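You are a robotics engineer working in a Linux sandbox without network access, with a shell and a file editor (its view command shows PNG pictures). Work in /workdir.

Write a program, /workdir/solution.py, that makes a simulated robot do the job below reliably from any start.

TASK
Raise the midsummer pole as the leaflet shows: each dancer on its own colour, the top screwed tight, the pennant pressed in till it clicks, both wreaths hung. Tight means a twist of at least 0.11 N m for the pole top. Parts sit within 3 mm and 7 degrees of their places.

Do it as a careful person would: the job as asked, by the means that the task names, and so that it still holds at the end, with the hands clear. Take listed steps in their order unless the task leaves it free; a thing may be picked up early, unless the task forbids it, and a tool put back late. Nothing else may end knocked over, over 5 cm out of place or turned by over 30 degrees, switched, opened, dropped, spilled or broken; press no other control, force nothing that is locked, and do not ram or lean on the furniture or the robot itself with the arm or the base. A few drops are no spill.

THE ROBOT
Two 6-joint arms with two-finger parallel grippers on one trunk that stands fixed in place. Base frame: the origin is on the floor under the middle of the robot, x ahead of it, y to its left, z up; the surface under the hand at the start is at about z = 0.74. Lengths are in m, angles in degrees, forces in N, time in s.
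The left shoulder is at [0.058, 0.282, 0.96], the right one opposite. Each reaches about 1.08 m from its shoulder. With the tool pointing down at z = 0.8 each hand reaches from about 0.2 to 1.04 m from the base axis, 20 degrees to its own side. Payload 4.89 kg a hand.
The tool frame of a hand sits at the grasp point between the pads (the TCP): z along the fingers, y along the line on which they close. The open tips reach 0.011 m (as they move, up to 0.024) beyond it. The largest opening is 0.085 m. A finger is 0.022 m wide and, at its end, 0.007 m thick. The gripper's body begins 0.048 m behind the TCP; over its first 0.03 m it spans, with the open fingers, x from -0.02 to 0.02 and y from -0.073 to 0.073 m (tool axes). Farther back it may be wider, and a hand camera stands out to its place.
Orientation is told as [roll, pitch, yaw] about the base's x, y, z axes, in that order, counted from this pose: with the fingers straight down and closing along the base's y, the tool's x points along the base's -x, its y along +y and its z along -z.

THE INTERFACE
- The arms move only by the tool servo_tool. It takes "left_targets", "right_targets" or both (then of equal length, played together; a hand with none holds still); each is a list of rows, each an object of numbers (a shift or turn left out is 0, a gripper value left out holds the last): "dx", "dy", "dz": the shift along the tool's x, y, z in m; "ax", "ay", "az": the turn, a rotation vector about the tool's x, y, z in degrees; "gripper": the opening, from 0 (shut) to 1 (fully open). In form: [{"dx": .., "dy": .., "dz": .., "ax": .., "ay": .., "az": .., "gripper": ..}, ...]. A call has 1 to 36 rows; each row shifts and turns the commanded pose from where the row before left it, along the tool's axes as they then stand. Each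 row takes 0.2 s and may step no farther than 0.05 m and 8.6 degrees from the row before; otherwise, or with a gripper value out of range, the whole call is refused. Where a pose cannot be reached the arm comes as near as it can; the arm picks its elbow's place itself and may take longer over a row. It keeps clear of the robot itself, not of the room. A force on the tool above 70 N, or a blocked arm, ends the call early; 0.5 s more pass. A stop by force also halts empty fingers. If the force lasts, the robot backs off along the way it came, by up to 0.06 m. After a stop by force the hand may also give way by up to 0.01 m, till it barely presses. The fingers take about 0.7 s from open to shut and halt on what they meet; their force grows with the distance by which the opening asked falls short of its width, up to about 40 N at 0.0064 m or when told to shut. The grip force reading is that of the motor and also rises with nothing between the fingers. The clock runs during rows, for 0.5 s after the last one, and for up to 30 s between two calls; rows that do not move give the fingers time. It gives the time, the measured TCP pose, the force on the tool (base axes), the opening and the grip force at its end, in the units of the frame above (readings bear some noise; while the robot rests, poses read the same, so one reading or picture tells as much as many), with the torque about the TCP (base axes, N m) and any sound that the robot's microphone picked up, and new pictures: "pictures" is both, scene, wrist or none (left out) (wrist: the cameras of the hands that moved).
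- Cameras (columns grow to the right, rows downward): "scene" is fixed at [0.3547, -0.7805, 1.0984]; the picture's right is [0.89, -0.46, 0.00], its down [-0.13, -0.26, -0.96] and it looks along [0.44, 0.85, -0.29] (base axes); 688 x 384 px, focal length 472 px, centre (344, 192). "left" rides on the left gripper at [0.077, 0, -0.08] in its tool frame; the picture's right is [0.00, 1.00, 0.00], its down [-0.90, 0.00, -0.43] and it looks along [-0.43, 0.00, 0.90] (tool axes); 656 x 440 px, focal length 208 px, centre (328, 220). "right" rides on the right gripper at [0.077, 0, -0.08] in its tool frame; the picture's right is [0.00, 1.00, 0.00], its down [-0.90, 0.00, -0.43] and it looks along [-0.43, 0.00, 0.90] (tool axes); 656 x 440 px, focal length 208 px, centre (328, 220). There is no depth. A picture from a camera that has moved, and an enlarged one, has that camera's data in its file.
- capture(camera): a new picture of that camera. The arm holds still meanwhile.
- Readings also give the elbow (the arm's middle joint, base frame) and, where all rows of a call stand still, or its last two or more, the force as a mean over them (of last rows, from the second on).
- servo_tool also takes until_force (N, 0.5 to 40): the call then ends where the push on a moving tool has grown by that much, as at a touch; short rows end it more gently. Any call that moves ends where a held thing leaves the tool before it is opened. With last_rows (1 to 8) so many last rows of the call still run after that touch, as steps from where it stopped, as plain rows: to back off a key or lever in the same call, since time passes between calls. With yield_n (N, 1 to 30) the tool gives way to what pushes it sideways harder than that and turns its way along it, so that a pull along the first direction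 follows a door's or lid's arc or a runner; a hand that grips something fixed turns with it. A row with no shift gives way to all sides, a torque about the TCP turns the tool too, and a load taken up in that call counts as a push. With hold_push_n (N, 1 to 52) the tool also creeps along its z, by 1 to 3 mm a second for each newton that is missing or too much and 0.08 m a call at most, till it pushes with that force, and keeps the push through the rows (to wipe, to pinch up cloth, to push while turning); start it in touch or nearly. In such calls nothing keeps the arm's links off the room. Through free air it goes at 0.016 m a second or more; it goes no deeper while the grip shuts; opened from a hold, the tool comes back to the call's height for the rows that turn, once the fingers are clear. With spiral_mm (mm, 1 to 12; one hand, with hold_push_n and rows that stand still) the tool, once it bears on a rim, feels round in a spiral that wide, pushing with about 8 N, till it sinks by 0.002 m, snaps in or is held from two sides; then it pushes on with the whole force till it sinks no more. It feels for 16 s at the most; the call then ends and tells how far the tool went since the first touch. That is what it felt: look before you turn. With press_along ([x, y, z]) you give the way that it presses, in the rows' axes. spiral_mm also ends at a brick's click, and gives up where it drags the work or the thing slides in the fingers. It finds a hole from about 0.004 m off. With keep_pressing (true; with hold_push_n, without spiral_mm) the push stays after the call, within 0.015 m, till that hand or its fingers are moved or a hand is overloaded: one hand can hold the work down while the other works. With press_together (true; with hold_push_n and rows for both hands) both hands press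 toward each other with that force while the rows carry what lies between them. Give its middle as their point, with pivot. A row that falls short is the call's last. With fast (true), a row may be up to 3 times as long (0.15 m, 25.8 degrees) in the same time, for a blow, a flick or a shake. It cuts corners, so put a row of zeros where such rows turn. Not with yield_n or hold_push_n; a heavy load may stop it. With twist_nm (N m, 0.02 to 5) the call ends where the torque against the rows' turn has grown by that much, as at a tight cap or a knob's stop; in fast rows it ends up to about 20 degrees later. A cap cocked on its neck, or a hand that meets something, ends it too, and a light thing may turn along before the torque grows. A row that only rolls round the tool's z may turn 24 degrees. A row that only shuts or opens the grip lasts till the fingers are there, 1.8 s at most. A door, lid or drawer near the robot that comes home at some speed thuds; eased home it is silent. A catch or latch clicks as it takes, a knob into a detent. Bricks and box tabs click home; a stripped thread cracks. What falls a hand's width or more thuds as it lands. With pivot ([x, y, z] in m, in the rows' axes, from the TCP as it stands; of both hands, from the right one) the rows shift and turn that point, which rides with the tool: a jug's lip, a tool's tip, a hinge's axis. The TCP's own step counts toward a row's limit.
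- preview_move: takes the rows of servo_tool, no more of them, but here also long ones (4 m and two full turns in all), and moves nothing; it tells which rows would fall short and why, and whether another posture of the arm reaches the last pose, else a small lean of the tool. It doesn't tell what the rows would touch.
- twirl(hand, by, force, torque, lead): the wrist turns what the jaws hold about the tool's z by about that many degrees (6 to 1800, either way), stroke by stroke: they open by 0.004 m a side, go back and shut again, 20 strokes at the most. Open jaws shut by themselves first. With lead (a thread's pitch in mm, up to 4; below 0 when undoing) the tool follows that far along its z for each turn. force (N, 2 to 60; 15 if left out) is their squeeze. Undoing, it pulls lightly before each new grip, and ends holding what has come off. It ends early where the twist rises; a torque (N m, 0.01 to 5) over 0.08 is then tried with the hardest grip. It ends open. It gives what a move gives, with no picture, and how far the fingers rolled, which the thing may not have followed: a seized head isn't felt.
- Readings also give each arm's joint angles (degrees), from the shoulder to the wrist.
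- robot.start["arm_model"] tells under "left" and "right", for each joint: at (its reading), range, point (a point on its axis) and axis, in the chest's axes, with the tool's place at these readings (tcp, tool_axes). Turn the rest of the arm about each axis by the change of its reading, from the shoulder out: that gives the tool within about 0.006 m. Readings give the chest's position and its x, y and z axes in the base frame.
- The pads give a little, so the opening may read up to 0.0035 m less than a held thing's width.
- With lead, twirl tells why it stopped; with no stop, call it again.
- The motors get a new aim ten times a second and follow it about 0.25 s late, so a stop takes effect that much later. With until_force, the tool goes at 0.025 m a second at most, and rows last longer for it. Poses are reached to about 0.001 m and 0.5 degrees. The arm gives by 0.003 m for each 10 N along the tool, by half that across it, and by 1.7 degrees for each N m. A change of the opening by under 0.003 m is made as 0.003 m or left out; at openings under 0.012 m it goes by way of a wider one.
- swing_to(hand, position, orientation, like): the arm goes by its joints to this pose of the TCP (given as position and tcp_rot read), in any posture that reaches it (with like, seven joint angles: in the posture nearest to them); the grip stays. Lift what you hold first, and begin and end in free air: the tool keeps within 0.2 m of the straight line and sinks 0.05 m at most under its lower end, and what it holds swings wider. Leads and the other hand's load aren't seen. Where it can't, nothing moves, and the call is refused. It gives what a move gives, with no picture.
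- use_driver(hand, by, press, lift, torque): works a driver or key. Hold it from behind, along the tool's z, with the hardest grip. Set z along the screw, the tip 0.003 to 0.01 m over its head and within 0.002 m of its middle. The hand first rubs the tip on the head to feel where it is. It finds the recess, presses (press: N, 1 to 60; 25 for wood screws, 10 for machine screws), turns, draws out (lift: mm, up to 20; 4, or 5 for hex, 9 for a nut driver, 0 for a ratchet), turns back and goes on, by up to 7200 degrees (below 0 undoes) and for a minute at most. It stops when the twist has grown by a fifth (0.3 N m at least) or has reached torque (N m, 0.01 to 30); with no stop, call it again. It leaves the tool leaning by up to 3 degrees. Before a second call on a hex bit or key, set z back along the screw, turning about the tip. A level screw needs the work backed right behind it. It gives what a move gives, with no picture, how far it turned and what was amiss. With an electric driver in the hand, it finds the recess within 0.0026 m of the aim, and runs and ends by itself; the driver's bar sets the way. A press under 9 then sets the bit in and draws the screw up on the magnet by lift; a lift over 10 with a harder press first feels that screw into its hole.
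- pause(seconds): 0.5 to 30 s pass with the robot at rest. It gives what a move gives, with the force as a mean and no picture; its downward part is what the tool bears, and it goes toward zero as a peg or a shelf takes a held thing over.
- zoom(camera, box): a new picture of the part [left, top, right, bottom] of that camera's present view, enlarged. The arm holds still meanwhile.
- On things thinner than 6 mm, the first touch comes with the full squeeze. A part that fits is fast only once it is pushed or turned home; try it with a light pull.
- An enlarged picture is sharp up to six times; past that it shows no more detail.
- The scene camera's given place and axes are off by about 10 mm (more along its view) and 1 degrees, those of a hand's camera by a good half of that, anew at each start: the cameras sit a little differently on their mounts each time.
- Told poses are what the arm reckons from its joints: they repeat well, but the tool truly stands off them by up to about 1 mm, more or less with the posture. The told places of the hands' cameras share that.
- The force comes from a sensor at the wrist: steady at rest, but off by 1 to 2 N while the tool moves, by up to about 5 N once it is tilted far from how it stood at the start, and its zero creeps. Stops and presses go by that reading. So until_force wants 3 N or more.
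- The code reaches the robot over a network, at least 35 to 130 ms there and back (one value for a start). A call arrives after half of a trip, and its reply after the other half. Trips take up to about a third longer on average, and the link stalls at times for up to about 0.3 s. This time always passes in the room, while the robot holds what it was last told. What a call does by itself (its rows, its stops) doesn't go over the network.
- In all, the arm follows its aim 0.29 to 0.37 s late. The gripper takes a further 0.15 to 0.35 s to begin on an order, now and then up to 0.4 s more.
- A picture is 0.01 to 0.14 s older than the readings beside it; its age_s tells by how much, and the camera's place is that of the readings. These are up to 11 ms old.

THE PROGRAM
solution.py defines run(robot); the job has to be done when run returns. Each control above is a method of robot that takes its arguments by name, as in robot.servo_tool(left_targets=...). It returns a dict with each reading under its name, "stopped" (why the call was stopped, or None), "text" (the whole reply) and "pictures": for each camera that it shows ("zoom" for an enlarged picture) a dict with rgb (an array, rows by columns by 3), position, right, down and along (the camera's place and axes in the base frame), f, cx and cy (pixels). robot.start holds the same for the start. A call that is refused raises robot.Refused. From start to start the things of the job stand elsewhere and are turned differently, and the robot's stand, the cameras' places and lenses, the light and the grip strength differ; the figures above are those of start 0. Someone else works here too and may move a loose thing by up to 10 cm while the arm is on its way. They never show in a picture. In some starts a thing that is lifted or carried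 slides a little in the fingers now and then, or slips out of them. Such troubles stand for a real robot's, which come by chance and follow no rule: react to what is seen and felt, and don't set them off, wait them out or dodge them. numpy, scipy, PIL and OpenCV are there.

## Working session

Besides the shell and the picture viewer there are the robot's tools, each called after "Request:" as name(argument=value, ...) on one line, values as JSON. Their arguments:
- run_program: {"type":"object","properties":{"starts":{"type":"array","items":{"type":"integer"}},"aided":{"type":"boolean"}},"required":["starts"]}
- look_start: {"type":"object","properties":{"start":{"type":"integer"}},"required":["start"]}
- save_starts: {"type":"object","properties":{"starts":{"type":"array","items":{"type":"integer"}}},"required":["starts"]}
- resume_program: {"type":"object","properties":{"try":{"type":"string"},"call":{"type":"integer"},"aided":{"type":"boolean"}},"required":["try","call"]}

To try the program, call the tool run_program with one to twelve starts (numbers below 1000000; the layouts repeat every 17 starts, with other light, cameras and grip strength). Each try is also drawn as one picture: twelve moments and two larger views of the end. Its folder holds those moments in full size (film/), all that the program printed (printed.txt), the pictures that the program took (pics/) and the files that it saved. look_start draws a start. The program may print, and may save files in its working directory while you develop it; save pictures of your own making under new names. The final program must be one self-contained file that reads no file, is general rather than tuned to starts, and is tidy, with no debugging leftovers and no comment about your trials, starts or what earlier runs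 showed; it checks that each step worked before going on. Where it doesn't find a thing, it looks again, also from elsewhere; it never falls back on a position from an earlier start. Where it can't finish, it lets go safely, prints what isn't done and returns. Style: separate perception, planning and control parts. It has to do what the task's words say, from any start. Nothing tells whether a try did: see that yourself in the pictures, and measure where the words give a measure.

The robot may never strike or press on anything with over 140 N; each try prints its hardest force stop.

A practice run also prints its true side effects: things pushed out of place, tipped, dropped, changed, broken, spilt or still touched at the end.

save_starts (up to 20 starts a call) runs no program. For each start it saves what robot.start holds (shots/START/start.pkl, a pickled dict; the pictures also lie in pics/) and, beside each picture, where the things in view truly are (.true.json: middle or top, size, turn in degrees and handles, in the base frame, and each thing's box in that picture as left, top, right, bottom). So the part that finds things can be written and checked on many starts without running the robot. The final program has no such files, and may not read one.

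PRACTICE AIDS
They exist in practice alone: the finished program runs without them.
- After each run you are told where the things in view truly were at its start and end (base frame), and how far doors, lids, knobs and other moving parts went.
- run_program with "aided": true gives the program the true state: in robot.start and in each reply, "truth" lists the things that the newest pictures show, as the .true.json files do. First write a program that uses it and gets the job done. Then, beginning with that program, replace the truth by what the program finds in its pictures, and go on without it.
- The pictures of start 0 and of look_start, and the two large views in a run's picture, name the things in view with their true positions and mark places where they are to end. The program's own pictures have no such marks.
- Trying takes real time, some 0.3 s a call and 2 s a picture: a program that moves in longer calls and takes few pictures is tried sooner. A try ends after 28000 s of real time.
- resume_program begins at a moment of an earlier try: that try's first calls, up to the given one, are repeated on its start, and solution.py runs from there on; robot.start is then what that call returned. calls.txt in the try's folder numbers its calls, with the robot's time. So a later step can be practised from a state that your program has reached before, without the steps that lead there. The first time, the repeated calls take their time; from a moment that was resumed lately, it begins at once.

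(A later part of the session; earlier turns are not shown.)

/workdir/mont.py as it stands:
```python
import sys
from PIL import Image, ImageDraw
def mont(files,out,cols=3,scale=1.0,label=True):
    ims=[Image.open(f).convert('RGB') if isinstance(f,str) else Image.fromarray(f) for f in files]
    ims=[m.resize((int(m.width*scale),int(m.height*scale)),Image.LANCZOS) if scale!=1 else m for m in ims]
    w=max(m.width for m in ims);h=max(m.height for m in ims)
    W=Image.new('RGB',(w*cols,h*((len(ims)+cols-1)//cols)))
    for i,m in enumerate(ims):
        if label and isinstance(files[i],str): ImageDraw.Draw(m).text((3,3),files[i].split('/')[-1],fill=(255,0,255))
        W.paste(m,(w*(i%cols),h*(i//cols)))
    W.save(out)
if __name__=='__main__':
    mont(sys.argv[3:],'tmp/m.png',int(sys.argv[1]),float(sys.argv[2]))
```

```bash
cd /workdir; export OMP_NUM_THREADS=1 OPENBLAS_NUM_THREADS=1; python vf.py 020_start3 232 260 286; awk '$1>=340' runs/020_start3/trace.txt | grep -v "survey" | cut -c1-180 | head -100
```

```text
 340  850.5     feel [36.2 6.6 -33.8] 5 -> 1 at[748.7 -13.2 791.7] F[-1.9 -1.3 -0.3] M[0.13 -0.26 0.13] w33.9
 340  850.5     MISHAP the fingers met something on their way
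 340  850.5 empty_hands
 343  855.0 take_stock
 345  862.6     travel right [700.0 -330.0 1100.0]  ->  lean 16 roll -4
 348  866.6     travel right [700.0 -70.0 1100.0]  ->  lean 16 roll 19
 352  874.8     travel left [700.0 190.0 1100.0]  ->  lean 16 roll -9
 355  879.0     travel left [700.0 470.0 1100.0]  ->  lean 16 roll 18
 357  879.0   forget_moved 
 357  879.0     ~ find foot sup 0.69 sc 0.96 at [776.2 -52.3 753.1] yaw 87 zz 1.00
 357  879.0   seek   
 357  879.0 fit_in red dancer carry(3.5 left w23 c3.0 tilt45 sp16 goal[723 -50 759])
 357  879.0   grasp left red dancer carry(3.5 left w23 c3.0 tilt45 sp16 goal[723 -50 759])
 358  892.3     travel left [659.5 113.9 797.0]  ->  lean 47 roll 52
 359  893.9     look_again left red dancer
 360  893.9       ~ level red dancer sup 0.97/0.97 sc 0.95 at [660.6 178.5 749.0] d [-0.1 -0.4 0.0] [0.0 0.1 -1.6]
 362  899.5     feel [1.7 36.6 -34.1] 5 -> 0 at[659.6 150.0 762.6] F[-0.8 -3.6 2.2] M[0.11 -0.09 -0.02] w38.7
 363  900.9     shut ->  at[659.6 149.9 762.7] F[-0.5 -3.2 2.2] M[0.10 -0.06 0.00] w22.4
 363  900.9   lift left red dancer 
 364  903.3     feel [0.0 0.0 30.0] 12 -> 0 at[659.5 149.0 792.3] F[-0.6 -3.0 1.6] M[0.08 -0.04 -0.01] w22.4
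 364  903.3   insert left  [710.8 -41.7 787.0]
 366  911.0     travel left [711.2 -41.5 851.2]  ->  lean 45 roll 7
 367  911.0     ~ hand red dancer sup 0.90/0.90 sc 0.82 at [724.1 -49.6 823.5] d [-0.2 0.3 -0.1] [-0.4 0.1 0.4]
 368  911.0     ~ level foot sup 0.73/0.81 sc 0.97 at [775.4 -51.7 737.0] d [-0.8 0.7 -0.0] [0.1 0.1 0.3]
 370  914.0     ~ hand red dancer sup 0.90/0.90 sc 0.79 at [723.2 -50.1 783.5] d [0.1 -0.0 -0.1] [0.0 0.1 -0.0]
 371  914.0     ~ level foot sup 0.68/0.77 sc 0.96 at [775.4 -52.3 737.0] d [-0.1 -0.7 0.0] [0.0 0.0 -0.2]
 375  920.3     trim [710.4 -41.7 800.1] ->  err[-0.1 0.6 -0.4] 0.1
 376  922.9     feel [-0.0 0.1 -18.0] 4 0.002 -> 1 at[710.7 -41.7 787.6] F[-2.0 -0.6 0.3] M[0.00 -0.22 0.22] w22.4
 379  927.1   ~ level foot sup 0.63/0.73 sc 0.82 at [775.2 -51.8 737.0] d [-0.2 0.5 0.1] [-0.1 -0.0 -0.0]
 380  927.1   ~ seat red dancer sup 0.95/0.95 sc 0.94 at [721.8 -49.0 759.2] d [-0.6 0.4 0.0] [0.0 -0.1 -0.0]
 380  927.1 turn_dancer red dancer
 380  927.1 set_aside purple dancer carry(7.3 right w52 c2.0 tilt93 sp8 goal[717 -215 749])
 380  927.1   grasp right purple dancer carry(7.3 right w52 c2.0 tilt93 sp8 goal[717 -215 749])
 384  950.4     travel right [785.8 2.8 830.7]  ->  lean 0 roll 67
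 385  951.7     look_again right purple dancer
 386  951.7       ~ level purple dancer sup 0.98/0.97 sc 0.98 at [807.2 19.5 770.7] d [2.6 -1.5 0.0] [0.0 0.0 -1.0]
 388  957.4     feel [0.1 0.1 -50.0] 5 -> 0 at[788.0 1.7 780.9] F[0.7 -0.5 1.0] M[0.07 0.09 0.03] w60.2
 389  959.4     shut ->  at[788.0 1.8 781.1] F[0.6 -0.3 0.9] M[0.04 0.09 0.02] w52.5
 389  959.4   lift right purple dancer 
 390  961.9     feel [0.0 0.0 30.0] 12 -> 0 at[788.1 1.8 810.4] F[1.1 0.3 0.0] M[-0.05 0.15 -0.01] w52.5
 390  961.9   set_down right  [717.1 -215.0 748.9]
 391  967.2     travel right [710.1 -239.8 784.5]  ->  lean 1 roll 20
 392  967.2     ~ hand purple dancer sup 0.95/0.93 sc 0.96 at [717.0 -215.7 773.2] d [-0.2 -0.7 -0.0] [0.0 0.0 0.7]
 395  972.7     feel [-0.0 -0.0 -14.0] 3 0.002 -> 1 at[709.8 -239.6 760.1] F[0.7 0.0 2.1] M[0.01 0.09 0.01] w52.5
 398  976.9     ~ level purple dancer sup 0.98/0.97 sc 0.97 at [717.8 -216.2 748.9] d [0.7 -1.2 -0.0] [0.1 -0.0 -0.7]
 398  976.9 set_aside yellow dancer carry(3.7 left w23 c3.0 tilt45 sp16 goal[710 120 737])
 398  976.9   grasp left yellow dancer carry(3.7 left w23 c3.0 tilt45 sp16 goal[710 120 737])
 402  992.7     travel left [796.3 148.3 797.0]  ->  lean 47 roll -38
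 403  994.1     look_again left yellow dancer
 404  994.1       ~ level yellow dancer sup 0.17/0.13 sc 0.89 at [751.0 98.8 748.9] d [-2.0 -1.0 0.0] [-0.0 -0.0 -0.7]
 404  994.1       ~ level yellow dancer sup 0.20/0.16 sc 0.88 at [752.6 97.8 748.9] d [-7.5 -2.0 -0.0] [0.1 0.2 6.6]
 404  994.1       ~ level yellow dancer sup 0.19/0.20 sc 0.78 at [755.1 104.0 748.9] d [-1.5 -1.8 -0.0] [-0.1 -0.1 -2.5]
 404  994.1       ~ level yellow dancer sup 0.17/0.14 sc 0.89 at [750.6 99.4 748.9] d [1.1 -6.5 0.0] [-0.1 -0.1 -3.3]
 404  994.1       ~ level yellow dancer sup 0.18/0.16 sc 0.88 at [750.7 99.1 748.9] d [4.7 -0.7 0.0] [-0.1 -0.1 -2.3]
 404  994.1       ~ level yellow dancer sup 0.20/0.16 sc 0.89 at [751.4 98.4 748.9] d [1.8 4.7 0.0] [0.0 0.0 0.9]
 404  994.1       ~ level yellow dancer sup 0.18/0.15 sc 0.89 at [752.3 97.8 748.9] d [-4.2 4.1 0.0] [0.1 0.1 4.0]
 406 1001.3     feel [-24.7 -27.0 -34.1] 5 -> 0 at[771.2 119.6 763.3] F[-2.2 -1.8 0.3] M[0.22 -0.19 0.01] w39.0
 407 1002.9     shut ->  at[770.3 119.7 763.2] F[-1.9 -1.7 -0.1] M[0.20 -0.16 -0.02] w22.4
 407 1002.9   lift left yellow dancer 
 408 1005.3     feel [0.0 0.0 30.0] 12 -> 0 at[771.5 120.5 793.0] F[-2.4 -1.8 -1.3] M[0.12 -0.12 0.00] w22.4
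 408 1005.3   set_down left  [710.0 120.0 737.0]
 410 1013.0     travel left [695.1 120.0 789.9]  ->  lean 45 roll -14
 411 1013.0     ~ hand yellow dancer sup 0.17/0.15 sc 0.71 at [709.2 119.6 761.7] d [0.2 -0.1 -0.0] [0.0 -0.0 -0.0]
 414 1019.5     feel [-0.0 -0.0 -14.0] 3 0.002 -> 1 at[694.2 119.7 768.7] F[-1.8 -1.6 1.9] M[0.04 -0.17 0.20] w21.1
 417 1023.7     ~ level yellow dancer sup 0.09/0.07 sc 0.52 at [711.5 119.9 737.0] d [1.5 -0.1 0.0] [0.0 0.0 0.0]
 417 1023.7     ~ level yellow dancer sup 0.06/0.05 sc 0.54 at [715.7 119.5 737.0] d [-1.3 -0.5 -0.0] [0.0 -0.0 -0.0]
 417 1023.7     ~ level yellow dancer sup 0.14/0.13 sc 0.50 at [711.7 122.2 737.0] d [-1.8 -3.9 -0.0] [0.0 -0.0 -0.0]
 417 1023.7     ~ level yellow dancer sup 0.08/0.07 sc 0.47 at [706.7 122.6 737.0] d [0.2 -3.5 -0.0] [0.0 0.0 -0.0]
 417 1023.7     ~ level yellow dancer sup 0.04/0.03 sc 0.48 at [702.3 119.8 737.0] d [-0.7 -0.2 -0.0] [0.0 -0.0 -0.0]
 417 1023.7     ~ level yellow dancer sup 0.09/0.10 sc 0.49 at [707.9 117.0 737.0] d [1.4 3.1 -0.0] [-0.0 0.0 0.0]
 417 1023.7     ~ level yellow dancer sup 0.08/0.06 sc 0.52 at [711.7 118.3 737.0] d [-1.8 4.4 -0.0] [-0.0 -0.0 -0.0]
 417 1023.7 fit_in yellow dancer carry(0.3 right w23 c0.0 tilt0 sp16 goal[817 -85 759])
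 417 1023.7   grasp right yellow dancer carry(0.3 right w23 c0.0 tilt0 sp16 goal[817 -85 759])
 421 1039.9     travel right [711.5 119.9 827.2]  ->  lean 0 roll 0
 422 1041.5     look_again right yellow dancer
 423 1041.5       ~ level yellow dancer sup 0.04/0.04 sc 0.38 at [710.7 120.9 737.0] d [-0.9 1.0 -0.0] [0.0 0.0 -0.0]
 423 1041.5       ~ level yellow dancer sup 0.21/0.17 sc 0.63 at [719.2 122.2 737.0] d [0.7 2.3 0.0] [-0.0 -0.0 0.0]
 423 1041.5       ~ level yellow dancer sup 0.27/0.23 sc 0.63 at [719.0 122.5 737.0] d [4.0 -3.4 0.0] [0.0 0.0 -0.0]
 423 1041.5       ~ level yellow dancer sup 0.00/0.00 sc 0.00 at [707.6 126.2 737.0] d [-0.4 0.2 -0.0] [0.0 -0.0 -0.0]
 423 1041.5       ~ level yellow dancer sup 0.06/0.04 sc 0.26 at [706.6 118.7 737.0] d [2.1 -1.2 0.0] [0.0 0.0 -0.0]
 423 1041.5       ~ level yellow dancer sup 0.07/0.04 sc 0.27 at [708.1 115.9 737.0] d [0.1 2.0 0.0] [-0.0 0.0 0.0]
 423 1041.5       ~ level yellow dancer sup 0.23/0.18 sc 0.63 at [719.3 122.0 737.0] d [4.3 8.1 0.0] [-0.0 0.0 0.0]
 423 1041.5       MISHAP the yellow dancer is not where it was
 423 1041.5 empty_hands
 426 1052.3 travel left [550.0 420.0 1120.0]  ->  lean 10 roll 17
```

View /workdir/tmp/m.png

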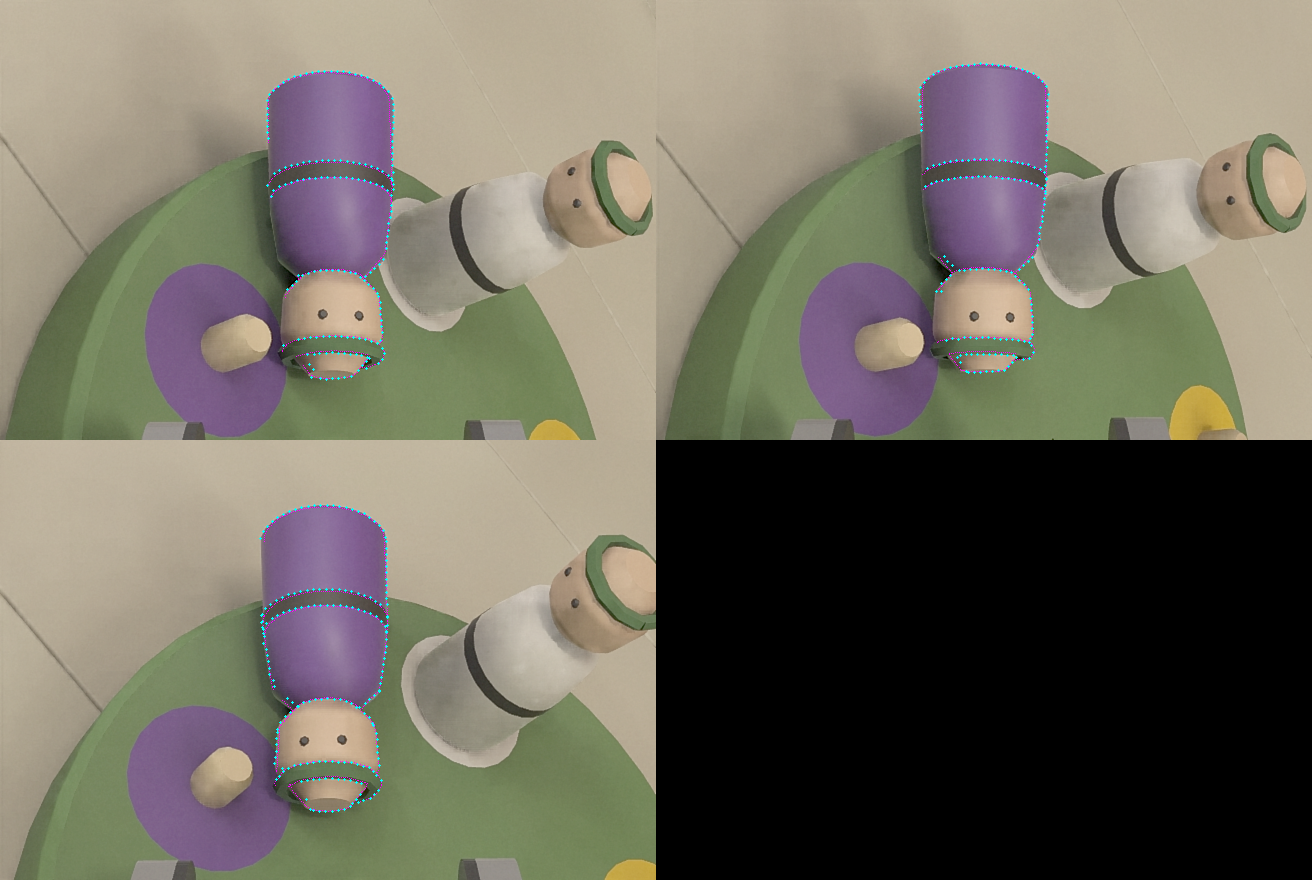

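```bash
cd /workdir; export OMP_NUM_THREADS=1 OPENBLAS_NUM_THREADS=1; python vf.py 020_start3 404 411 417 423; grep -n "yellow" runs/020_start3/trace.txt | cut -c1-170 | head -20
```

```text
49:  48  138.1     ~ seat yellow dancer sup 0.03/0.04 sc 0.26 at [923.3 -46.6 758.9] d [0.0 0.2 0.0] [0.0 0.0 0.0]
53:  48  138.1     ~ find yellow dancer sup 0.39 sc 0.97 at [899.0 236.8 763.0] yaw -0 zz 1.00
150: 156  391.4 fit_in yellow dancer carry(1.0 left w23 c0.7 tilt15 sp16 goal[814 -81 759])
151: 156  391.4   grasp left yellow dancer carry(1.0 left w23 c0.7 tilt15 sp16 goal[814 -81 759])
153: 159  409.1     look_again left yellow dancer
154: 160  409.1       ~ level yellow dancer sup 0.95/0.95 sc 0.97 at [896.9 237.5 737.0] d [-2.1 0.7 0.0] [0.0 0.1 -0.0]
157: 163  416.5   lift left yellow dancer 
160: 164  418.9       DROP yellow dancer [870.7 149.8 883.0]
162: 166  424.5         MISHAP the yellow dancer slipped out of the fingers
173: 181  450.6     ~ seat yellow dancer sup 0.05/0.06 sc 0.37 at [813.5 -80.6 758.9] d [-0.6 0.4 -0.0] [0.0 0.0 0.0]
174: 181  450.6     ~ find yellow dancer sup 0.21 sc 0.90 at [862.1 201.1 748.0] yaw 169 zz -0.03
175: 181  450.6     ~ find yellow dancer None
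176: 181  450.6 set_aside yellow dancer carry(6.3 left w23 c1.0 tilt90 sp16 goal[753 100 749])
177: 181  450.6   grasp left yellow dancer carry(6.3 left w23 c1.0 tilt90 sp16 goal[753 100 749])
179: 183  476.1     look_again left yellow dancer
180: 184  476.1       ~ level yellow dancer sup 0.39/0.36 sc 0.85 at [832.7 206.0 748.9] d [-3.8 -0.1 -0.0] [-0.0 0.0 -0.3]
181: 184  476.1       ~ level yellow dancer sup 0.14/0.16 sc 0.87 at [838.7 204.8 748.9] d [-4.9 -1.3 -0.0] [0.1 -0.0 1.9]
182: 184  476.1       ~ level yellow dancer sup 0.39/0.35 sc 0.86 at [832.8 206.2 748.9] d [-7.3 -5.9 -0.0] [-0.0 0.0 -1.1]
183: 184  476.1       ~ level yellow dancer sup 0.39/0.35 sc 0.85 at [832.7 206.2 748.9] d [-0.3 -5.9 0.0] [-0.0 0.0 -0.7]
184: 184  476.1       ~ level yellow dancer sup 0.40/0.37 sc 0.85 at [832.7 205.9 748.9] d [3.2 -0.1 0.0] [0.0 0.0 -0.0]
```

View /workdir/tmp/m.png

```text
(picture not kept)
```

```bash
cd /workdir; cat src/d_vision.py
```

```text
# =============================================================================
# PERCEPTION: pictures, colours, and the fitting of models to pictures
# =============================================================================
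# Each paint as (log red/green, log blue/green, log brightness) against the table top, and its spread.
SHADES = np.array([
    [(-0.34, -0.33, -0.62), (0.14, 0.17, 0.55)],    # green
    [(-0.40, -0.29, -0.88), (0.19, 0.20, 0.55)],    # leaf
    [(0.08, -0.15, -0.12), (0.07, 0.12, 0.35)],     # wood
    [(0.18, -0.66, -0.50), (0.16, 0.38, 0.55)],     # brass
    [(-0.20, -0.20, -1.80), (0.35, 0.35, 0.65)],    # dark
    [(0.15, -0.09, -0.08), (0.09, 0.13, 0.35)],     # skin
    [(1.00, -0.03, -0.78), (0.32, 0.25, 0.45)],     # red
    [(-0.44, 0.58, -0.72), (0.27, 0.22, 0.45)],     # blue
    [(0.16, -1.00, -0.32), (0.12, 0.38, 0.38)],     # yellow
    [(0.29, 0.70, -0.68), (0.18, 0.24, 0.45)],      # purple
    [(-0.02, 0.06, 0.03), (0.06, 0.08, 0.34)],      # white
    [(0.32, -0.30, -0.65), (0.14, 0.20, 0.45)],     # brown
    [(-0.10, 0.17, -1.26), (0.16, 0.22, 0.55)],     # slate
    [(0.00, 0.00, -9.00), (0.10, 0.10, 0.10)],      # hidden
])


def shade_of(rgb):
    """Colours that are already divided by the table's colour, as shades."""
    logs = np.log(np.maximum(rgb, 0) + 0.04)
    bright = np.log(np.maximum(rgb.mean(axis=-1), 0) + 0.04)
    return np.stack([logs[..., 0] - logs[..., 1], logs[..., 2] - logs[..., 1], bright], axis=-1)


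def likeness(shade, paint, gloom=0.0):
    """From 0 to 1: how well a shade goes with a paint (an index, or an array of them) that may lie in gloom."""
    miss = shade - SHADES[paint, 0]
    miss[..., 2] -= np.clip(miss[..., 2], -gloom, 0)
    return np.exp(-0.5 * np.maximum(((miss / SHADES[paint, 1]) ** 2).sum(axis=-1) - 2.0, 0))


def tint_of(rgb):
    """How a colour stands out from the table top and its shadows; strong colours are toned down."""
    tint = shade_of(rgb)
    tint[..., 2] = 0.35 * np.minimum(tint[..., 2] + 0.25, 0)
    return tint / np.sqrt(np.linalg.norm(tint, axis=-1, keepdims=True) + 0.15)


def paint_colours(paints):
    """The colours of paints against the table top; -1 is the table itself."""
    shade = np.where(np.asarray(paints)[..., None] < 0, 0.0, SHADES[paints, 0])
    rgb = np.exp(shade[..., [0, 2, 1]] * [1, 0, 1])
    return np.maximum(rgb / rgb.mean(axis=-1, keepdims=True) * np.exp(shade[..., 2:]) - 0.04, 0)


def exposure(rgb):
    """How bright the table top comes out in a picture that is divided by its usual colour."""
    shade = shade_of(rgb[::6, ::6])
    plain = (np.abs(shade[..., 0]) < 0.08) & (np.abs(shade[..., 1]) < 0.1) & (shade[..., 2] > -0.7)
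    return float(np.clip(np.exp(np.median(shade[plain][:, 2])), 0.7, 1.4)) if plain.mean() > 0.1 else 1.0


class View:
    """A picture with the pose of the camera that took it."""

    def __init__(self, picture, camera, table_colour):
        self.rgb = np.asarray(picture["rgb"], np.float32)[..., :3] / np.asarray(table_colour, np.float32)
        self.rgb /= exposure(self.rgb)
        self.f = picture["f"]
        self.middle = np.array([picture["cx"], picture["cy"]])
        self.size = np.array(self.rgb.shape[1::-1])
        self.camera = camera
        self.side, self.tool = None, None       # the hand that bears the camera, and its pose
        self.in_hand = []           # (model, pose) of its fingers and of what they hold
        self.screens = []           # (model, pose) of all things that may hide what is sought
        self.gloom = 0.0            # how much darker than in the open what is sought may be (log)
        self.blurred, self.tints, self.explained = {}, None, set()

    @property
    def eye(self):
        return self.camera[:3, 3]

    def project(self, points):
        """Pixels and depths of points in the base frame."""
        local = (np.asarray(points) - self.eye) @ self.camera[:3, :3]
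        return self.f * local[..., :2] / np.maximum(local[..., 2:], 1e-3) + self.middle, local[..., 2]

    def rays(self, pixels):
        flat = (np.asarray(pixels, float) - self.middle) / self.f
        return np.concatenate([flat, np.ones_like(flat[..., :1])], axis=-1) @ self.camera[:3, :3].T

    def on_level(self, pixels, height):
        """Where the rays through pixels meet a level plane."""
        rays = self.rays(pixels)
        return self.eye + rays * ((height - self.eye[2]) / np.minimum(rays[..., 2:], -1e-3))

    def within(self, pixels, margin=1.0):
        return ((pixels > margin) & (pixels < self.size - margin)).all(axis=-1)

    def colours(self, pixels, blur=0.0):
        blur = round(blur * 2) / 2
        if blur not in self.blurred:
            self.blurred[blur] = cv2.GaussianBlur(self.rgb, (0, 0), blur) if blur else self.rgb
        image = self.blurred[blur]
        spot = np.clip(pixels - 0.5, 0, self.size - 1.001)
        col, row = spot[..., 0].astype(int), spot[..., 1].astype(int)
        u, v = (spot[..., 0] - col)[..., None], (spot[..., 1] - row)[..., None]
        return ((image[row, col] * (1 - u) + image[row, col + 1] * u) * (1 - v)
                + (image[row + 1, col] * (1 - u) + image[row + 1, col + 1] * u) * v)


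def cast(view, things, pixels):
    """Depth and paint of the nearest of the posed models at each pixel (inf and -1 where there is none)."""
    depths, paints = np.full(len(pixels), np.inf), np.full(len(pixels), -1)
    for model, frame in things:
        spots, depth = view.project(apply(frame, model.points))
        if not len(pixels) or (spots.min(0) > pixels.max(0)).any() or (spots.max(0) < pixels.min(0)).any():
            continue
        facing = ((apply(inverse(frame), view.eye) - model.middles) * model.normals).sum(axis=1) > 0
        shown = np.flatnonzero(facing & (depth[model.faces] > 0.004).all(axis=1))
        corners = spots[model.faces[shown]]
        low, high = corners.min(axis=1), corners.max(axis=1)
        u, v = pixels[:, :1], pixels[:, 1:]
        pixel, face = np.nonzero((u >= low[:, 0]) & (u <= high[:, 0]) & (v >= low[:, 1]) & (v <= high[:, 1]))
        to = corners[face] - pixels[pixel, None]
        ahead, behind = np.roll(to, -1, axis=1), np.roll(to, 1, axis=1)
        shares = ahead[..., 0] * behind[..., 1] - ahead[..., 1] * behind[..., 0]
        total = shares.sum(axis=1, keepdims=True)
        shares = shares / np.where(np.abs(total) < 1e-9, np.nan, total)
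        hit = (shares >= -1e-6).all(axis=1)
        pixel, face = pixel[hit], shown[face[hit]]
        found = 1 / (shares[hit] / depth[model.faces[face]]).sum(axis=1)
        nearer = np.flatnonzero(found < depths[pixel])
        nearer = nearer[np.argsort(-found[nearer])]
        depths[pixel[nearer]], paints[pixel[nearer]] = found[nearer], model.paints[face[nearer]]
    return depths, paints


def outline(view, model, frame, count=260):
    """Visible points on the model's outlines and colour borders.

    Gives the points (model frame), their pixels, the outward normals there and the paints within and without."""
    facing = ((apply(inverse(frame), view.eye) - model.middles) * model.normals).sum(axis=1) > 0
    one, other = model.edge_faces.T
    border = facing[one] & facing[other] & ((model.paints[one] != model.paints[other]) | (one == other))
    edges = np.flatnonzero((facing[one] != facing[other]) | border)
    ends = model.points[model.edges[edges]]
    spots, _ = view.project(apply(frame, ends))
    along = spots[:, 1] - spots[:, 0]
    lengths = np.linalg.norm(along, axis=1) * view.within(spots, -0.5 * view.size.max()).any(axis=1) + 1e-9
    count = int(np.clip(lengths.sum() / 2, 1, count))
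    marks = (np.arange(count) + 0.5) / count * lengths.sum()
    which = np.searchsorted(np.cumsum(lengths), marks)
    share = 1 - (np.cumsum(lengths)[which] - marks) / lengths[which]
    points = ends[which, 0] + share[:, None] * (ends[which, 1] - ends[which, 0])
    pixels, depths = view.project(apply(frame, points))
    normals = along[which, ::-1] * [1, -1] / lengths[which, None]
    step = 0.00035 * view.f / np.maximum(depths, 0.01)[:, None] * normals
    hits, paints = cast(view, [(model, frame)], np.vstack([pixels - step, pixels + step]))
    hits, paints = hits.reshape(2, -1), paints.reshape(2, -1)
    flip = np.abs(hits[1] - depths) < np.abs(hits[0] - depths)
    normals[flip] *= -1
    inner, outer = np.where(flip, paints[::-1], paints)
    good = (inner != outer) & (inner >= 0) & (hits.min(axis=0) > depths - 0.004) & view.within(pixels, 3)
    good &= (inner != PAINT["hidden"]) & (outer != PAINT["hidden"]) & (depths > 0.02)
    if view.screens:
        around = np.vstack([pixels + 0.0015 * view.f / np.maximum(depths, 0.01)[:, None] * way
                            for way in ((1, 0), (-1, 0), (0, 1), (0, -1))])
        good &= cast(view, view.screens, around)[0].reshape(4, -1).min(axis=0) > depths + 0.004
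    return points[good], pixels[good], normals[good], inner[good], outer[good]


def find_edges(view, pixels, normals, inner, outer, reach):
    """Seeks, along each normal, the step between the two paints. Gives offsets (px) and their merits."""
    stride = max(0.5, reach / 12)
    side = 5 if stride < 0.75 else 3
    count = int(np.ceil(reach / stride)) + side
    offsets = np.arange(-count, count + 1) * stride
    spots = pixels[:, None] + offsets[None, :, None] * normals[:, None]
    tangents = (normals[:, ::-1] * [1, -1])[:, None] * max(1.0, stride)
    profile = sum(view.colours(spots + way * tangents, 0.5 * stride if stride > 1 else 0) for way in (-1, 0, 1)) / 3
    windows = np.lib.stride_tricks.sliding_window_view(profile, 2 * side + 1, axis=1)
    before, after = windows[..., :side // 2 + 1].mean(axis=-1), windows[..., -(side // 2 + 1):].mean(axis=-1)
    shade_in, shade_out = shade_of(before), shade_of(after)
    contrast = np.linalg.norm((shade_in - shade_out) * [2.5, 2.5, 1.0], axis=-1)
    across = unit_rows(before - after)
    slope = ((windows[..., side - 1] - windows[..., side + 1]) * across).sum(axis=-1)
    merit = likeness(shade_in, inner[:, None], view.gloom) * (1.3 - likeness(shade_out, inner[:, None], view.gloom))
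    merit *= np.where(outer[:, None] < 0, 1.0, likeness(shade_out, outer[:, None], view.gloom))
    merit *= contrast / (contrast + 0.35) * view.within(spots[:, side:-side])
    centres = offsets[side:-side]
    sharp = np.sqrt(np.clip(slope / np.maximum(np.linalg.norm(before - after, axis=-1), 0.08), 0, 1))
    best = np.argmax(merit * sharp * np.exp(-0.5 * (centres / reach) ** 2), axis=1)
    rows = np.arange(len(best))
    fall = -np.diff(np.einsum("nck,nc->nk", windows[rows, best], across[rows, best]), axis=1)
    fall = np.maximum(fall - 0.3 * fall.max(axis=1, keepdims=True), 0) + 1e-9
    fine = (fall * (np.arange(2 * side) - side + 0.5)).sum(axis=1) / fall.sum(axis=1) * stride
    return centres[best] + fine, merit[rows, best]


def unit_rows(vectors):
    return vectors / np.maximum(np.linalg.norm(vectors, axis=-1, keepdims=True), 1e-9)


def match(view, model, frame, reach):
    """Model points, the edge pixels found for them within reach (m), normals and merits."""
    points, pixels, normals, inner, outer = outline(view, model, frame)
    if not len(points):
        return points, pixels, normals, np.zeros(0)
    scale = view.f / max(view.project(apply(frame, points))[1].mean(), 0.02)
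    offsets, merits = find_edges(view, pixels, normals, inner, outer, max(1.5, reach * scale))
    return points, pixels + offsets[:, None] * normals, normals, np.where(merits > 0.08, merits, 0)


class Fit:
    """A model's pose, the share of its outline that was found in place, and how much the pictures resemble it."""

    def __init__(self, frame, support, score):
        self.frame, self.support, self.score = frame, support, score
        self.proof = 0.0        # the support, with each point of the outline counted by how much it tells
        self.facing = None      # of a dancer: the heading in which it looks


def fit(views, model, frame, spread, reaches=(0.006, 0.003, 0.0015, 0.0008, 0.0005), axes=np.eye(3), pivot=None,
        spin=0.0):
    """Fits the model's pose to the views.

    spread says how far the pose may be off: three shifts (m) and three turns (degrees) along axes, about pivot.
    spin is a further turn about the model's own z."""
    pivot = apply(frame, model.centre) if pivot is None else pivot
    spread = np.maximum(np.r_[spread[:3], np.radians(spread[3:]), np.radians(spin)], 1e-7)
    change, now = np.zeros(7), frame
    for reach in reaches:
        matches = [(view, *match(view, model, now, reach)) for view in views]
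        if sum(np.count_nonzero(found[-1]) for found in matches) < 8:
            return Fit(now, 0.0, 0.0)
        for _ in range(4):
            slopes, misses, merits, slack = [], [], [], []
            for view, points, edges, normals, merit in matches:
                world = apply(now, points)
                pixels, depths = view.project(world)
                pull = np.c_[normals, -(normals * (pixels - view.middle)).sum(axis=1) / view.f] @ view.camera[:3, :3].T
                slopes.append(np.c_[pull @ axes, np.cross(world - pivot - axes @ change[:3], pull) @ axes,
                                    np.cross(world - now[:3, 3], pull) @ now[:3, 2]])
                misses.append(((edges - pixels) * normals).sum(axis=1) * depths / view.f)
                merits.append(merit)
                slack.append(np.maximum(0.4 * reach, 0.5 * depths / view.f))
            slopes, misses, merits, slack = map(np.concatenate, (slopes, misses, merits, slack))
            weights = merits / (1 + (misses / slack) ** 2) ** 2 / (2 * slack) ** 2
            normal = slopes.T @ (slopes * weights[:, None]) + np.diag(spread ** -2)
            change += np.linalg.solve(normal, slopes.T @ (weights * misses) - change / spread ** 2)
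            now = shifted(turned(frame, turn(np.degrees(axes @ change[3:6])), pivot), axes @ change[:3])
            now = now @ pose(rot=turn(Z, np.degrees(change[6])))
    in_place = (merits > 0) & (np.abs(misses) < np.maximum(1.6 * slack, 0.0004))
    found = Fit(now, float(in_place.mean()), resemblance(views, model, now))
    leverage = (np.linalg.qr(np.vstack([slopes[:, :6], np.diag([0.1] * 3 + [0.003] * 3)]))[0][:-6] ** 2).sum(axis=1)
    found.proof = float(np.average(in_place, weights=leverage))
    return found


def resemblance(views, model, frame):
    """Up to 1: how well the model explains what stands out from the known things; nan if it is out of sight."""
    agree = total = seen = 0.0
    for view in views:
        pixels, depths = view.project(apply(frame, model.points))
        if depths.min() < 0.02:
            continue
        scale = view.f / depths.mean()
        low, high = np.clip([pixels.min(axis=0) - 0.005 * scale, pixels.max(axis=0) + 0.005 * scale], 0, view.size)
        step = max(0.001 * scale, 1.0, np.sqrt(np.prod(high - low) / 4000))
        grid = np.stack(np.meshgrid(*(np.arange(a, b, step) for a, b in zip(low, high))), axis=-1)
        if min(grid.shape[:2]) < 4:
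            continue
        (depth, paint), (other_depth, other_paint) = (
            [out.reshape(grid.shape[:2]) for out in cast(view, things, grid.reshape(-1, 2))]
            for things in ([(model, frame)], view.screens))
        shows = depth < other_depth + 0.001
        shows &= np.isfinite(depth)
        both = np.where(shows, paint, other_paint)
        margin = np.ones((2 * int(0.003 * scale / step + 1) + 1,) * 2)
        used = (cv2.dilate(shows.astype(np.uint8), margin) > 0) & (shows | ~np.isfinite(depth))
        used &= cv2.dilate((both == PAINT["hidden"]).astype(np.uint8), np.ones((3, 3))) == 0
        drawn, known = (tint_of(cv2.GaussianBlur(paint_colours(paints), (0, 0), max(0.7, 1.2 / step)))
                        for paints in (both, np.where(shows & (other_paint == PAINT["hidden"]), -1, other_paint)))
        drawn, shown = (drawn - known)[used], (tint_of(view.colours(grid, min(0.6 * step, 4))) - known)[used]
        area = (step / scale) ** 2
        agree += 2 * area * (drawn * shown).sum()
        total += area * (drawn ** 2 + shown ** 2).sum()
        seen = max(seen, area * (used & shows).sum())
    return agree / total if seen > 0.04 * model.areas.sum() else np.nan


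def blank_known(view):
    """Works out the view's tints, and blanks them where they are those of the known things."""
    known = {(id(model), (inverse(view.camera) @ frame).tobytes()): (model, frame) for model, frame in view.screens}
    if view.tints is None or view.explained - set(known):
        view.tints, view.explained = tint_of(cv2.GaussianBlur(view.rgb, (0, 0), 0.7)), set()
    for model, frame in (thing for mark, thing in known.items() if mark not in view.explained):
        pixels = view.project(apply(frame, model.points))[0]
        low, high = np.clip([pixels.min(axis=0) - 3, pixels.max(axis=0) + 3], 0, view.size).astype(int)
        if (high - low).min() > 3:
            grid = np.stack(np.meshgrid(*(np.arange(a, b, 2) + 1.0 for a, b in zip(low, high))), axis=-1)
            lots = np.array_split(grid.reshape(-1, 2), grid.size // 8000 + 1)
            paints = np.concatenate([cast(view, [(model, frame)], lot)[1] for lot in lots]).reshape(grid.shape[:2])
            tints = view.tints[low[1]:high[1], low[0]:high[0]]
            for paint in np.unique(paints[paints >= 0]):
                where = cv2.dilate(np.kron(paints == paint, np.ones((2, 2))).astype(np.uint8), np.ones((5, 5))) > 0
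                alike = tints @ unit(tint_of(paint_colours(paint))) > 0.8 * np.linalg.norm(tints, axis=-1)
                tints[where[:len(tints), :tints.shape[1]] & (alike | (paint == PAINT["hidden"]))] = 0
    view.explained = set(known)


def probes(model, rest, count):
    """A few spots of each paint of a resting model, and some just off its surface: points, normals, paints."""
    points, normals = apply(rest, model.spots), model.normals[model.spot_faces] @ rest[:3, :3].T
    paints = model.paints[model.spot_faces]
    usable = (normals[:, 2] > -0.4) & (paints != PAINT["hidden"])
    weights = np.cumsum(usable / np.sqrt(np.bincount(paints)[paints]))
    on = np.searchsorted(weights, (np.arange(count) + 0.5) / count * weights[-1])
    beside = points + 0.004 * normals
    off = np.flatnonzero(usable & (normals[:, 2] < 0.7) & (cKDTree(points).query(beside)[0] > 0.0035))
    off = off[np.linspace(0, len(off) - 1, min(count // 2, len(off))).astype(int)]
    return np.r_[points[on], beside[off]], normals[np.r_[on, off]], np.r_[paints[on], np.full(len(off), -1)]


def agreement(view, points, normals, paints, places, yaws):
    """A quick resemblance, from probes alone, for many places and yaws at once."""
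    turns = Rotation.from_euler("z", yaws[:, None], degrees=True).as_matrix()
    pixels = view.project(places[:, None] + points @ turns.transpose(0, 2, 1))[0]
    facing = np.einsum("nk,nkd->nd", unit_rows(view.eye - places - points.mean(axis=0) * Z), turns) @ normals.T
    weights = np.maximum(np.where(paints < 0, 1.5 - 3 * np.abs(facing), facing), 0)
    col, row = np.moveaxis(np.clip(pixels, 0, view.size - 1).astype(int), -1, 0)
    shown, drawn = view.tints[row, col] * view.within(pixels)[..., None], tint_of(paint_colours(paints))
    agree = np.einsum("nk,nkd,kd->n", weights, shown, drawn)
    return 2 * agree / (np.einsum("nk,nkd,nkd->n", weights, shown, shown) + weights @ (drawn ** 2).sum(axis=1) + 1e-6)


def best_by_cell(places, scores, cell, each, count):
    """Indices of the best scores, with only so many from each cell of the table."""
    cells = np.round(places[:, :2] / cell) @ [1, 1e4]
    order = np.lexsort((-scores, cells))
    order = order[np.arange(len(order)) - np.searchsorted(cells[order], cells[order]) < each]
    return order[np.argsort(-scores[order])[:count]]


def proposals(view, model, rest, key, allowed, grain):
    """Poses, with their quick scores, that put a spot of the key paint on a pixel of about that colour."""
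    keyed = np.flatnonzero(model.paints[model.spot_faces] == PAINT[key])
    points = apply(rest, model.spots[keyed])
    anchor = points[np.argmax(model.normals[model.spot_faces[keyed]] @ rest[2, :3] + 20 * points[:, 2])]
    sought = tint_of(paint_colours(PAINT[key]))
    along = view.tints @ unit(sought)
    like = (along > 0.45 * norm(sought)) & (along > 0.85 * np.linalg.norm(view.tints, axis=-1))
    ground = view.on_level(np.argwhere(like)[:, ::-1] + 0.5, anchor[2])
    ground = ground[np.unique(np.round(ground[:, :2] / grain) @ [1, 1e4], return_index=True)[1]]
    ground = ground[allowed(ground)]
    if not len(ground):
        return []
    steps = int(np.clip(1.2 * np.pi * np.linalg.norm(apply(rest, model.points)[:, :2], axis=1).max() / grain, 8, 90))
    circle = np.arange(steps) * 360 / steps
    places = (ground[:, None] - np.array([turn(Z, yaw) @ anchor for yaw in circle])).reshape(-1, 3)
    yaws = np.tile(circle, len(ground))
    for count, each, keep in ((20, 60, 2500), (160, 2, 40)):
        probed = probes(model, rest, count)
        scores = np.concatenate([agreement(view, *probed, places[at:at + 5000], yaws[at:at + 5000])
                                 for at in range(0, len(places), 5000)])
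        best = best_by_cell(places, scores, 5 * grain, each, keep)
        places, yaws, scores = places[best], yaws[best], scores[best]
    return [(score, pose(place, turn(Z, yaw)) @ rest) for score, place, yaw in zip(scores, places, yaws)]


def distinct(model, entries, spacing, count):
    """The best of the (score, pose) entries, leaving out those that are close to a better one."""
    kept, marks = [], np.zeros((0, 8, 3))
    for score, frame in sorted(entries, key=lambda entry: -entry[0]):
        mark = apply(frame, model.spots[::len(model.spots) // 8][:8])
        if len(kept) < count and (np.linalg.norm(marks - mark, axis=-1).max(axis=-1) > spacing).all():
            kept.append((score, frame))
            marks = np.vstack([marks, mark[None]])
    return kept


def search(views, model, rests, key, allowed, grain=0.003):
    """The likeliest poses, best first, of a model that rests in one of the given ways and may be turned at will."""
    for view in views:
        blank_known(view)
    entries = [entry for view, rest in itertools.product(views, rests)
               for entry in proposals(view, model, rest, key, allowed, grain)]
    entries = distinct(model, entries, grain, 400)
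    places = np.array([apply(frame, model.centre) for _, frame in entries]).reshape(-1, 3)
    chosen = best_by_cell(places, np.array([score for score, _ in entries]), 15 * grain, 4, 30)
    entries = [(np.nan_to_num(resemblance(views, model, entries[index][1])), entries[index][1]) for index in chosen]
    return distinct(model, entries, 4 * grain, 8)
```

```bash
cd /workdir; export OMP_NUM_THREADS=1 OPENBLAS_NUM_THREADS=1; awk '$1>=305 && $1<=375' runs/020_start5/trace.txt | grep -v "survey\|lean 16" | cut -c1-180 | head -60; echo ....; awk '$1>=545 && $1<=592' runs/020_start5/trace.txt | grep -v "survey\|lean 16" | cut -c1-180 | head -50
```

```text
 305  686.6     travel right [810.2 -290.4 976.8]  ->  lean 0 roll -12
 306  688.1     look_again right pole
 307  688.1       ~ keyed pole sup 0.91/0.92 sc 0.94 at [810.8 -290.0 746.9] d [0.4 0.5 -0.0] [0.1 -0.1 -0.0]
 309  694.5     feel [0.2 0.0 -80.0] 5 -> 0 at[810.2 -289.9 896.9] F[-0.3 0.4 0.1] M[-0.04 -0.03 0.02] w36.7
 310  695.9     shut ->  at[810.1 -289.9 896.7] F[-0.1 0.0 0.3] M[-0.01 -0.05 0.01] w20.4
 310  695.9   lift right pole 
 311  698.4     feel [0.0 0.0 33.5] 12 -> 0 at[809.7 -289.9 929.9] F[0.0 0.4 -0.5] M[-0.05 0.00 0.00] w20.4
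 311  698.4   insert right  [721.4 21.5 894.9]
 311  698.4       DROP pole [721.9 -136.0 983.3]
 313  705.2         MISHAP the pole slipped out of the fingers
 313  705.2 empty_hands
 313  705.2 take_stock
 329  728.0   forget_moved 
 329  728.0     ~ find foot sup 0.73 sc 0.89 at [719.8 19.9 756.6] yaw -90 zz 1.00
 329  728.0   seek   
 329  728.0     ~ find pole sup 0.65 sc 0.78 at [733.8 -91.1 750.6] yaw -124 zz -0.01
 329  728.0 free_up pole
 329  728.0   drag pole drag(1.5 left [-65 0 0] lean0)
 331  758.4     travel left [733.8 -91.1 835.9]  ->  lean 0 roll 2
 332  759.7     look_again left pole
 333  759.7       ~ level pole sup 0.77/0.79 sc 0.78 at [814.5 -143.6 751.3] d [0.7 0.0 -0.0] [1.5 -1.0 0.2]
 334  761.5     shut ->  at[734.2 -91.5 835.8] F[0.0 -0.1 -0.1] M[0.02 0.01 0.00] w0.0
 336  766.0     feel [0.0 0.0 -25.0] 3 0.002 -> 1 at[734.6 -91.4 784.8] F[0.3 -0.2 0.9] M[0.05 0.06 0.01] w0.0
 337  770.3     wipe [-65.0 0.0 0.0] ->  at[669.6 -91.4 774.7] F[0.5 0.1 0.0] M[-0.01 0.09 -0.01] w0.0
 339  773.9     take_stock
 357  803.0       forget_moved 
 357  803.0         ~ find foot sup 0.75 sc 0.90 at [719.7 20.2 756.5] yaw -90 zz 1.00
 357  803.0       seek   
 357  803.0         ~ find pole sup 0.60 sc 0.80 at [712.1 -86.3 751.0] yaw -123 zz -0.01
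 357  803.0 free_up pole
 357  803.0   drag pole drag(1.2 left [-40 0 0] lean0)
 358  826.8     travel left [712.1 -86.3 836.3]  ->  lean 0 roll 1
 359  828.3     look_again left pole
 360  828.3       ~ level pole sup 0.78/0.70 sc 0.81 at [791.7 -138.8 751.7] d [-0.8 -0.3 -0.0] [-2.2 1.4 -0.3]
 361  830.2     shut ->  at[711.7 -86.3 835.8] F[0.5 -0.4 0.0] M[0.06 0.09 0.01] w0.0
 363  834.9     feel [0.0 0.0 -25.0] 3 0.002 -> 1 at[711.1 -86.2 784.6] F[0.5 -0.7 0.6] M[0.04 0.08 0.01] w0.0
 364  838.0     wipe [-40.0 0.0 0.0] ->  at[671.9 -85.8 784.3] F[2.5 -0.4 3.2] M[0.05 0.09 -0.01] w0.0
 367  842.8     take_stock
....
 545 1231.1     feel [-1.9 -0.3 -54.0] 5 -> 0 at[811.7 -208.7 793.7] F[0.2 0.8 0.0] M[-0.12 0.04 0.01] w21.9
 546 1232.7     shut ->  at[812.1 -209.4 793.6] F[0.5 -0.2 -0.3] M[-0.08 0.08 0.00] w6.0
 546 1232.7   lift right pennant 
 547 1235.0     feel [0.0 0.0 31.0] 12 -> 0 at[811.9 -209.3 824.6] F[0.0 0.1 -0.2] M[0.00 0.02 -0.01] w6.0
 547 1235.0   insert right  [720.1 21.6 1011.4]
 547 1235.0       DROP pennant [731.3 -189.1 1031.8]
 548 1240.4       !! ['heard: thud']
 549 1241.7         MISHAP the pennant slipped out of the fingers
 549 1241.7 empty_hands
 549 1241.7 take_stock
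 562 1262.0   forget_moved 
 562 1262.0     ~ find foot sup 0.60 sc 0.86 at [720.1 21.5 756.6] yaw -88 zz 1.00
 562 1262.0   seek   
 562 1262.0     ~ find pennant sup 0.72 sc 0.95 at [722.4 -213.3 744.1] yaw -100 zz 0.02
 562 1262.0 fit_in pennant carry(3.3 right w6 c3.0 tilt90 sp16 goal[720 22 964])
 562 1262.0   grasp right pennant carry(3.3 right w6 c3.0 tilt90 sp16 goal[720 22 964])
 564 1283.6     travel right [711.7 -187.0 816.4]  ->  lean 1 roll 19
 565 1285.0     look_again right pennant
 566 1285.0       ~ level pennant sup 0.56/0.48 sc 0.96 at [695.1 -183.8 743.5] d [-0.7 0.3 0.0] [0.0 -0.0 0.2]
 566 1285.0       ~ level pennant sup 0.56/0.48 sc 0.96 at [695.1 -183.8 743.5] d [-7.6 0.3 0.0] [0.0 -0.0 0.2]
 566 1285.0       ~ level pennant sup 0.56/0.50 sc 0.96 at [695.1 -183.7 743.5] d [-4.1 -5.7 0.0] [0.0 -0.0 0.1]
 566 1285.0       ~ level pennant sup 0.56/0.49 sc 0.96 at [695.1 -183.8 743.5] d [2.9 -5.8 0.0] [0.0 -0.0 0.2]
 566 1285.0       ~ level pennant sup 0.56/0.47 sc 0.96 at [695.1 -183.8 743.5] d [6.3 0.2 0.0] [0.0 -0.0 0.2]
 566 1285.0       ~ level pennant sup 0.58/0.49 sc 0.96 at [695.1 -183.9 743.5] d [2.8 6.3 0.0] [0.0 -0.0 0.3]
 566 1285.0       ~ level pennant sup 0.57/0.49 sc 0.96 at [695.1 -183.8 743.5] d [-4.2 6.3 -0.0] [0.0 -0.0 0.2]
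 566 1285.0       ~ lean pennant sup 0.74/0.55 sc 0.97 at [692.9 -184.5 743.4] d [-2.2 -0.7 -0.1] [1.5 -4.7 1.4]
 568 1291.8     feel [4.9 1.2 -49.7] 5 -> 0 at[707.8 -187.4 767.8] F[0.9 0.2 0.0] M[-0.04 0.13 -0.01] w21.9
 569 1293.3     shut ->  at[707.8 -187.5 769.8] F[0.3 0.6 5.4] M[-0.01 0.18 -0.01] w0.0
 569 1293.3     MISHAP the fingers missed the pennant
 569 1293.3 empty_hands
 571 1297.8 take_stock
 584 1317.8   forget_moved 
 584 1317.8     ~ find foot sup 0.65 sc 0.87 at [720.3 21.3 756.5] yaw -88 zz 1.00
 584 1317.8   seek   
 584 1317.8 fit_in pennant carry(4.8 right w6 c3.0 tilt90 sp16 goal[720 22 964])
 584 1317.8   grasp right pennant carry(4.8 right w6 c3.0 tilt90 sp16 goal[720 22 964])
 586 1331.9     travel right [703.0 -189.0 817.2]  ->  lean 6 roll 17
 587 1332.8     look_again right pennant
 588 1332.8       ~ level pennant sup 0.66/0.57 sc 0.96 at [692.6 -184.6 743.4] d [-0.3 -0.1 0.0] [0.0 -0.0 0.8]
 590 1338.9     feel [4.9 1.3 -49.7] 5 -> 0 at[707.6 -187.7 768.1] F[0.4 0.4 0.4] M[-0.05 0.06 -0.01] w21.9
 591 1340.2     shut ->  at[707.8 -187.6 770.2] F[-0.1 0.1 4.0] M[-0.02 0.12 -0.01] w0.0
 591 1340.2     MISHAP the fingers missed the pennant
 591 1340.2 empty_hands
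```

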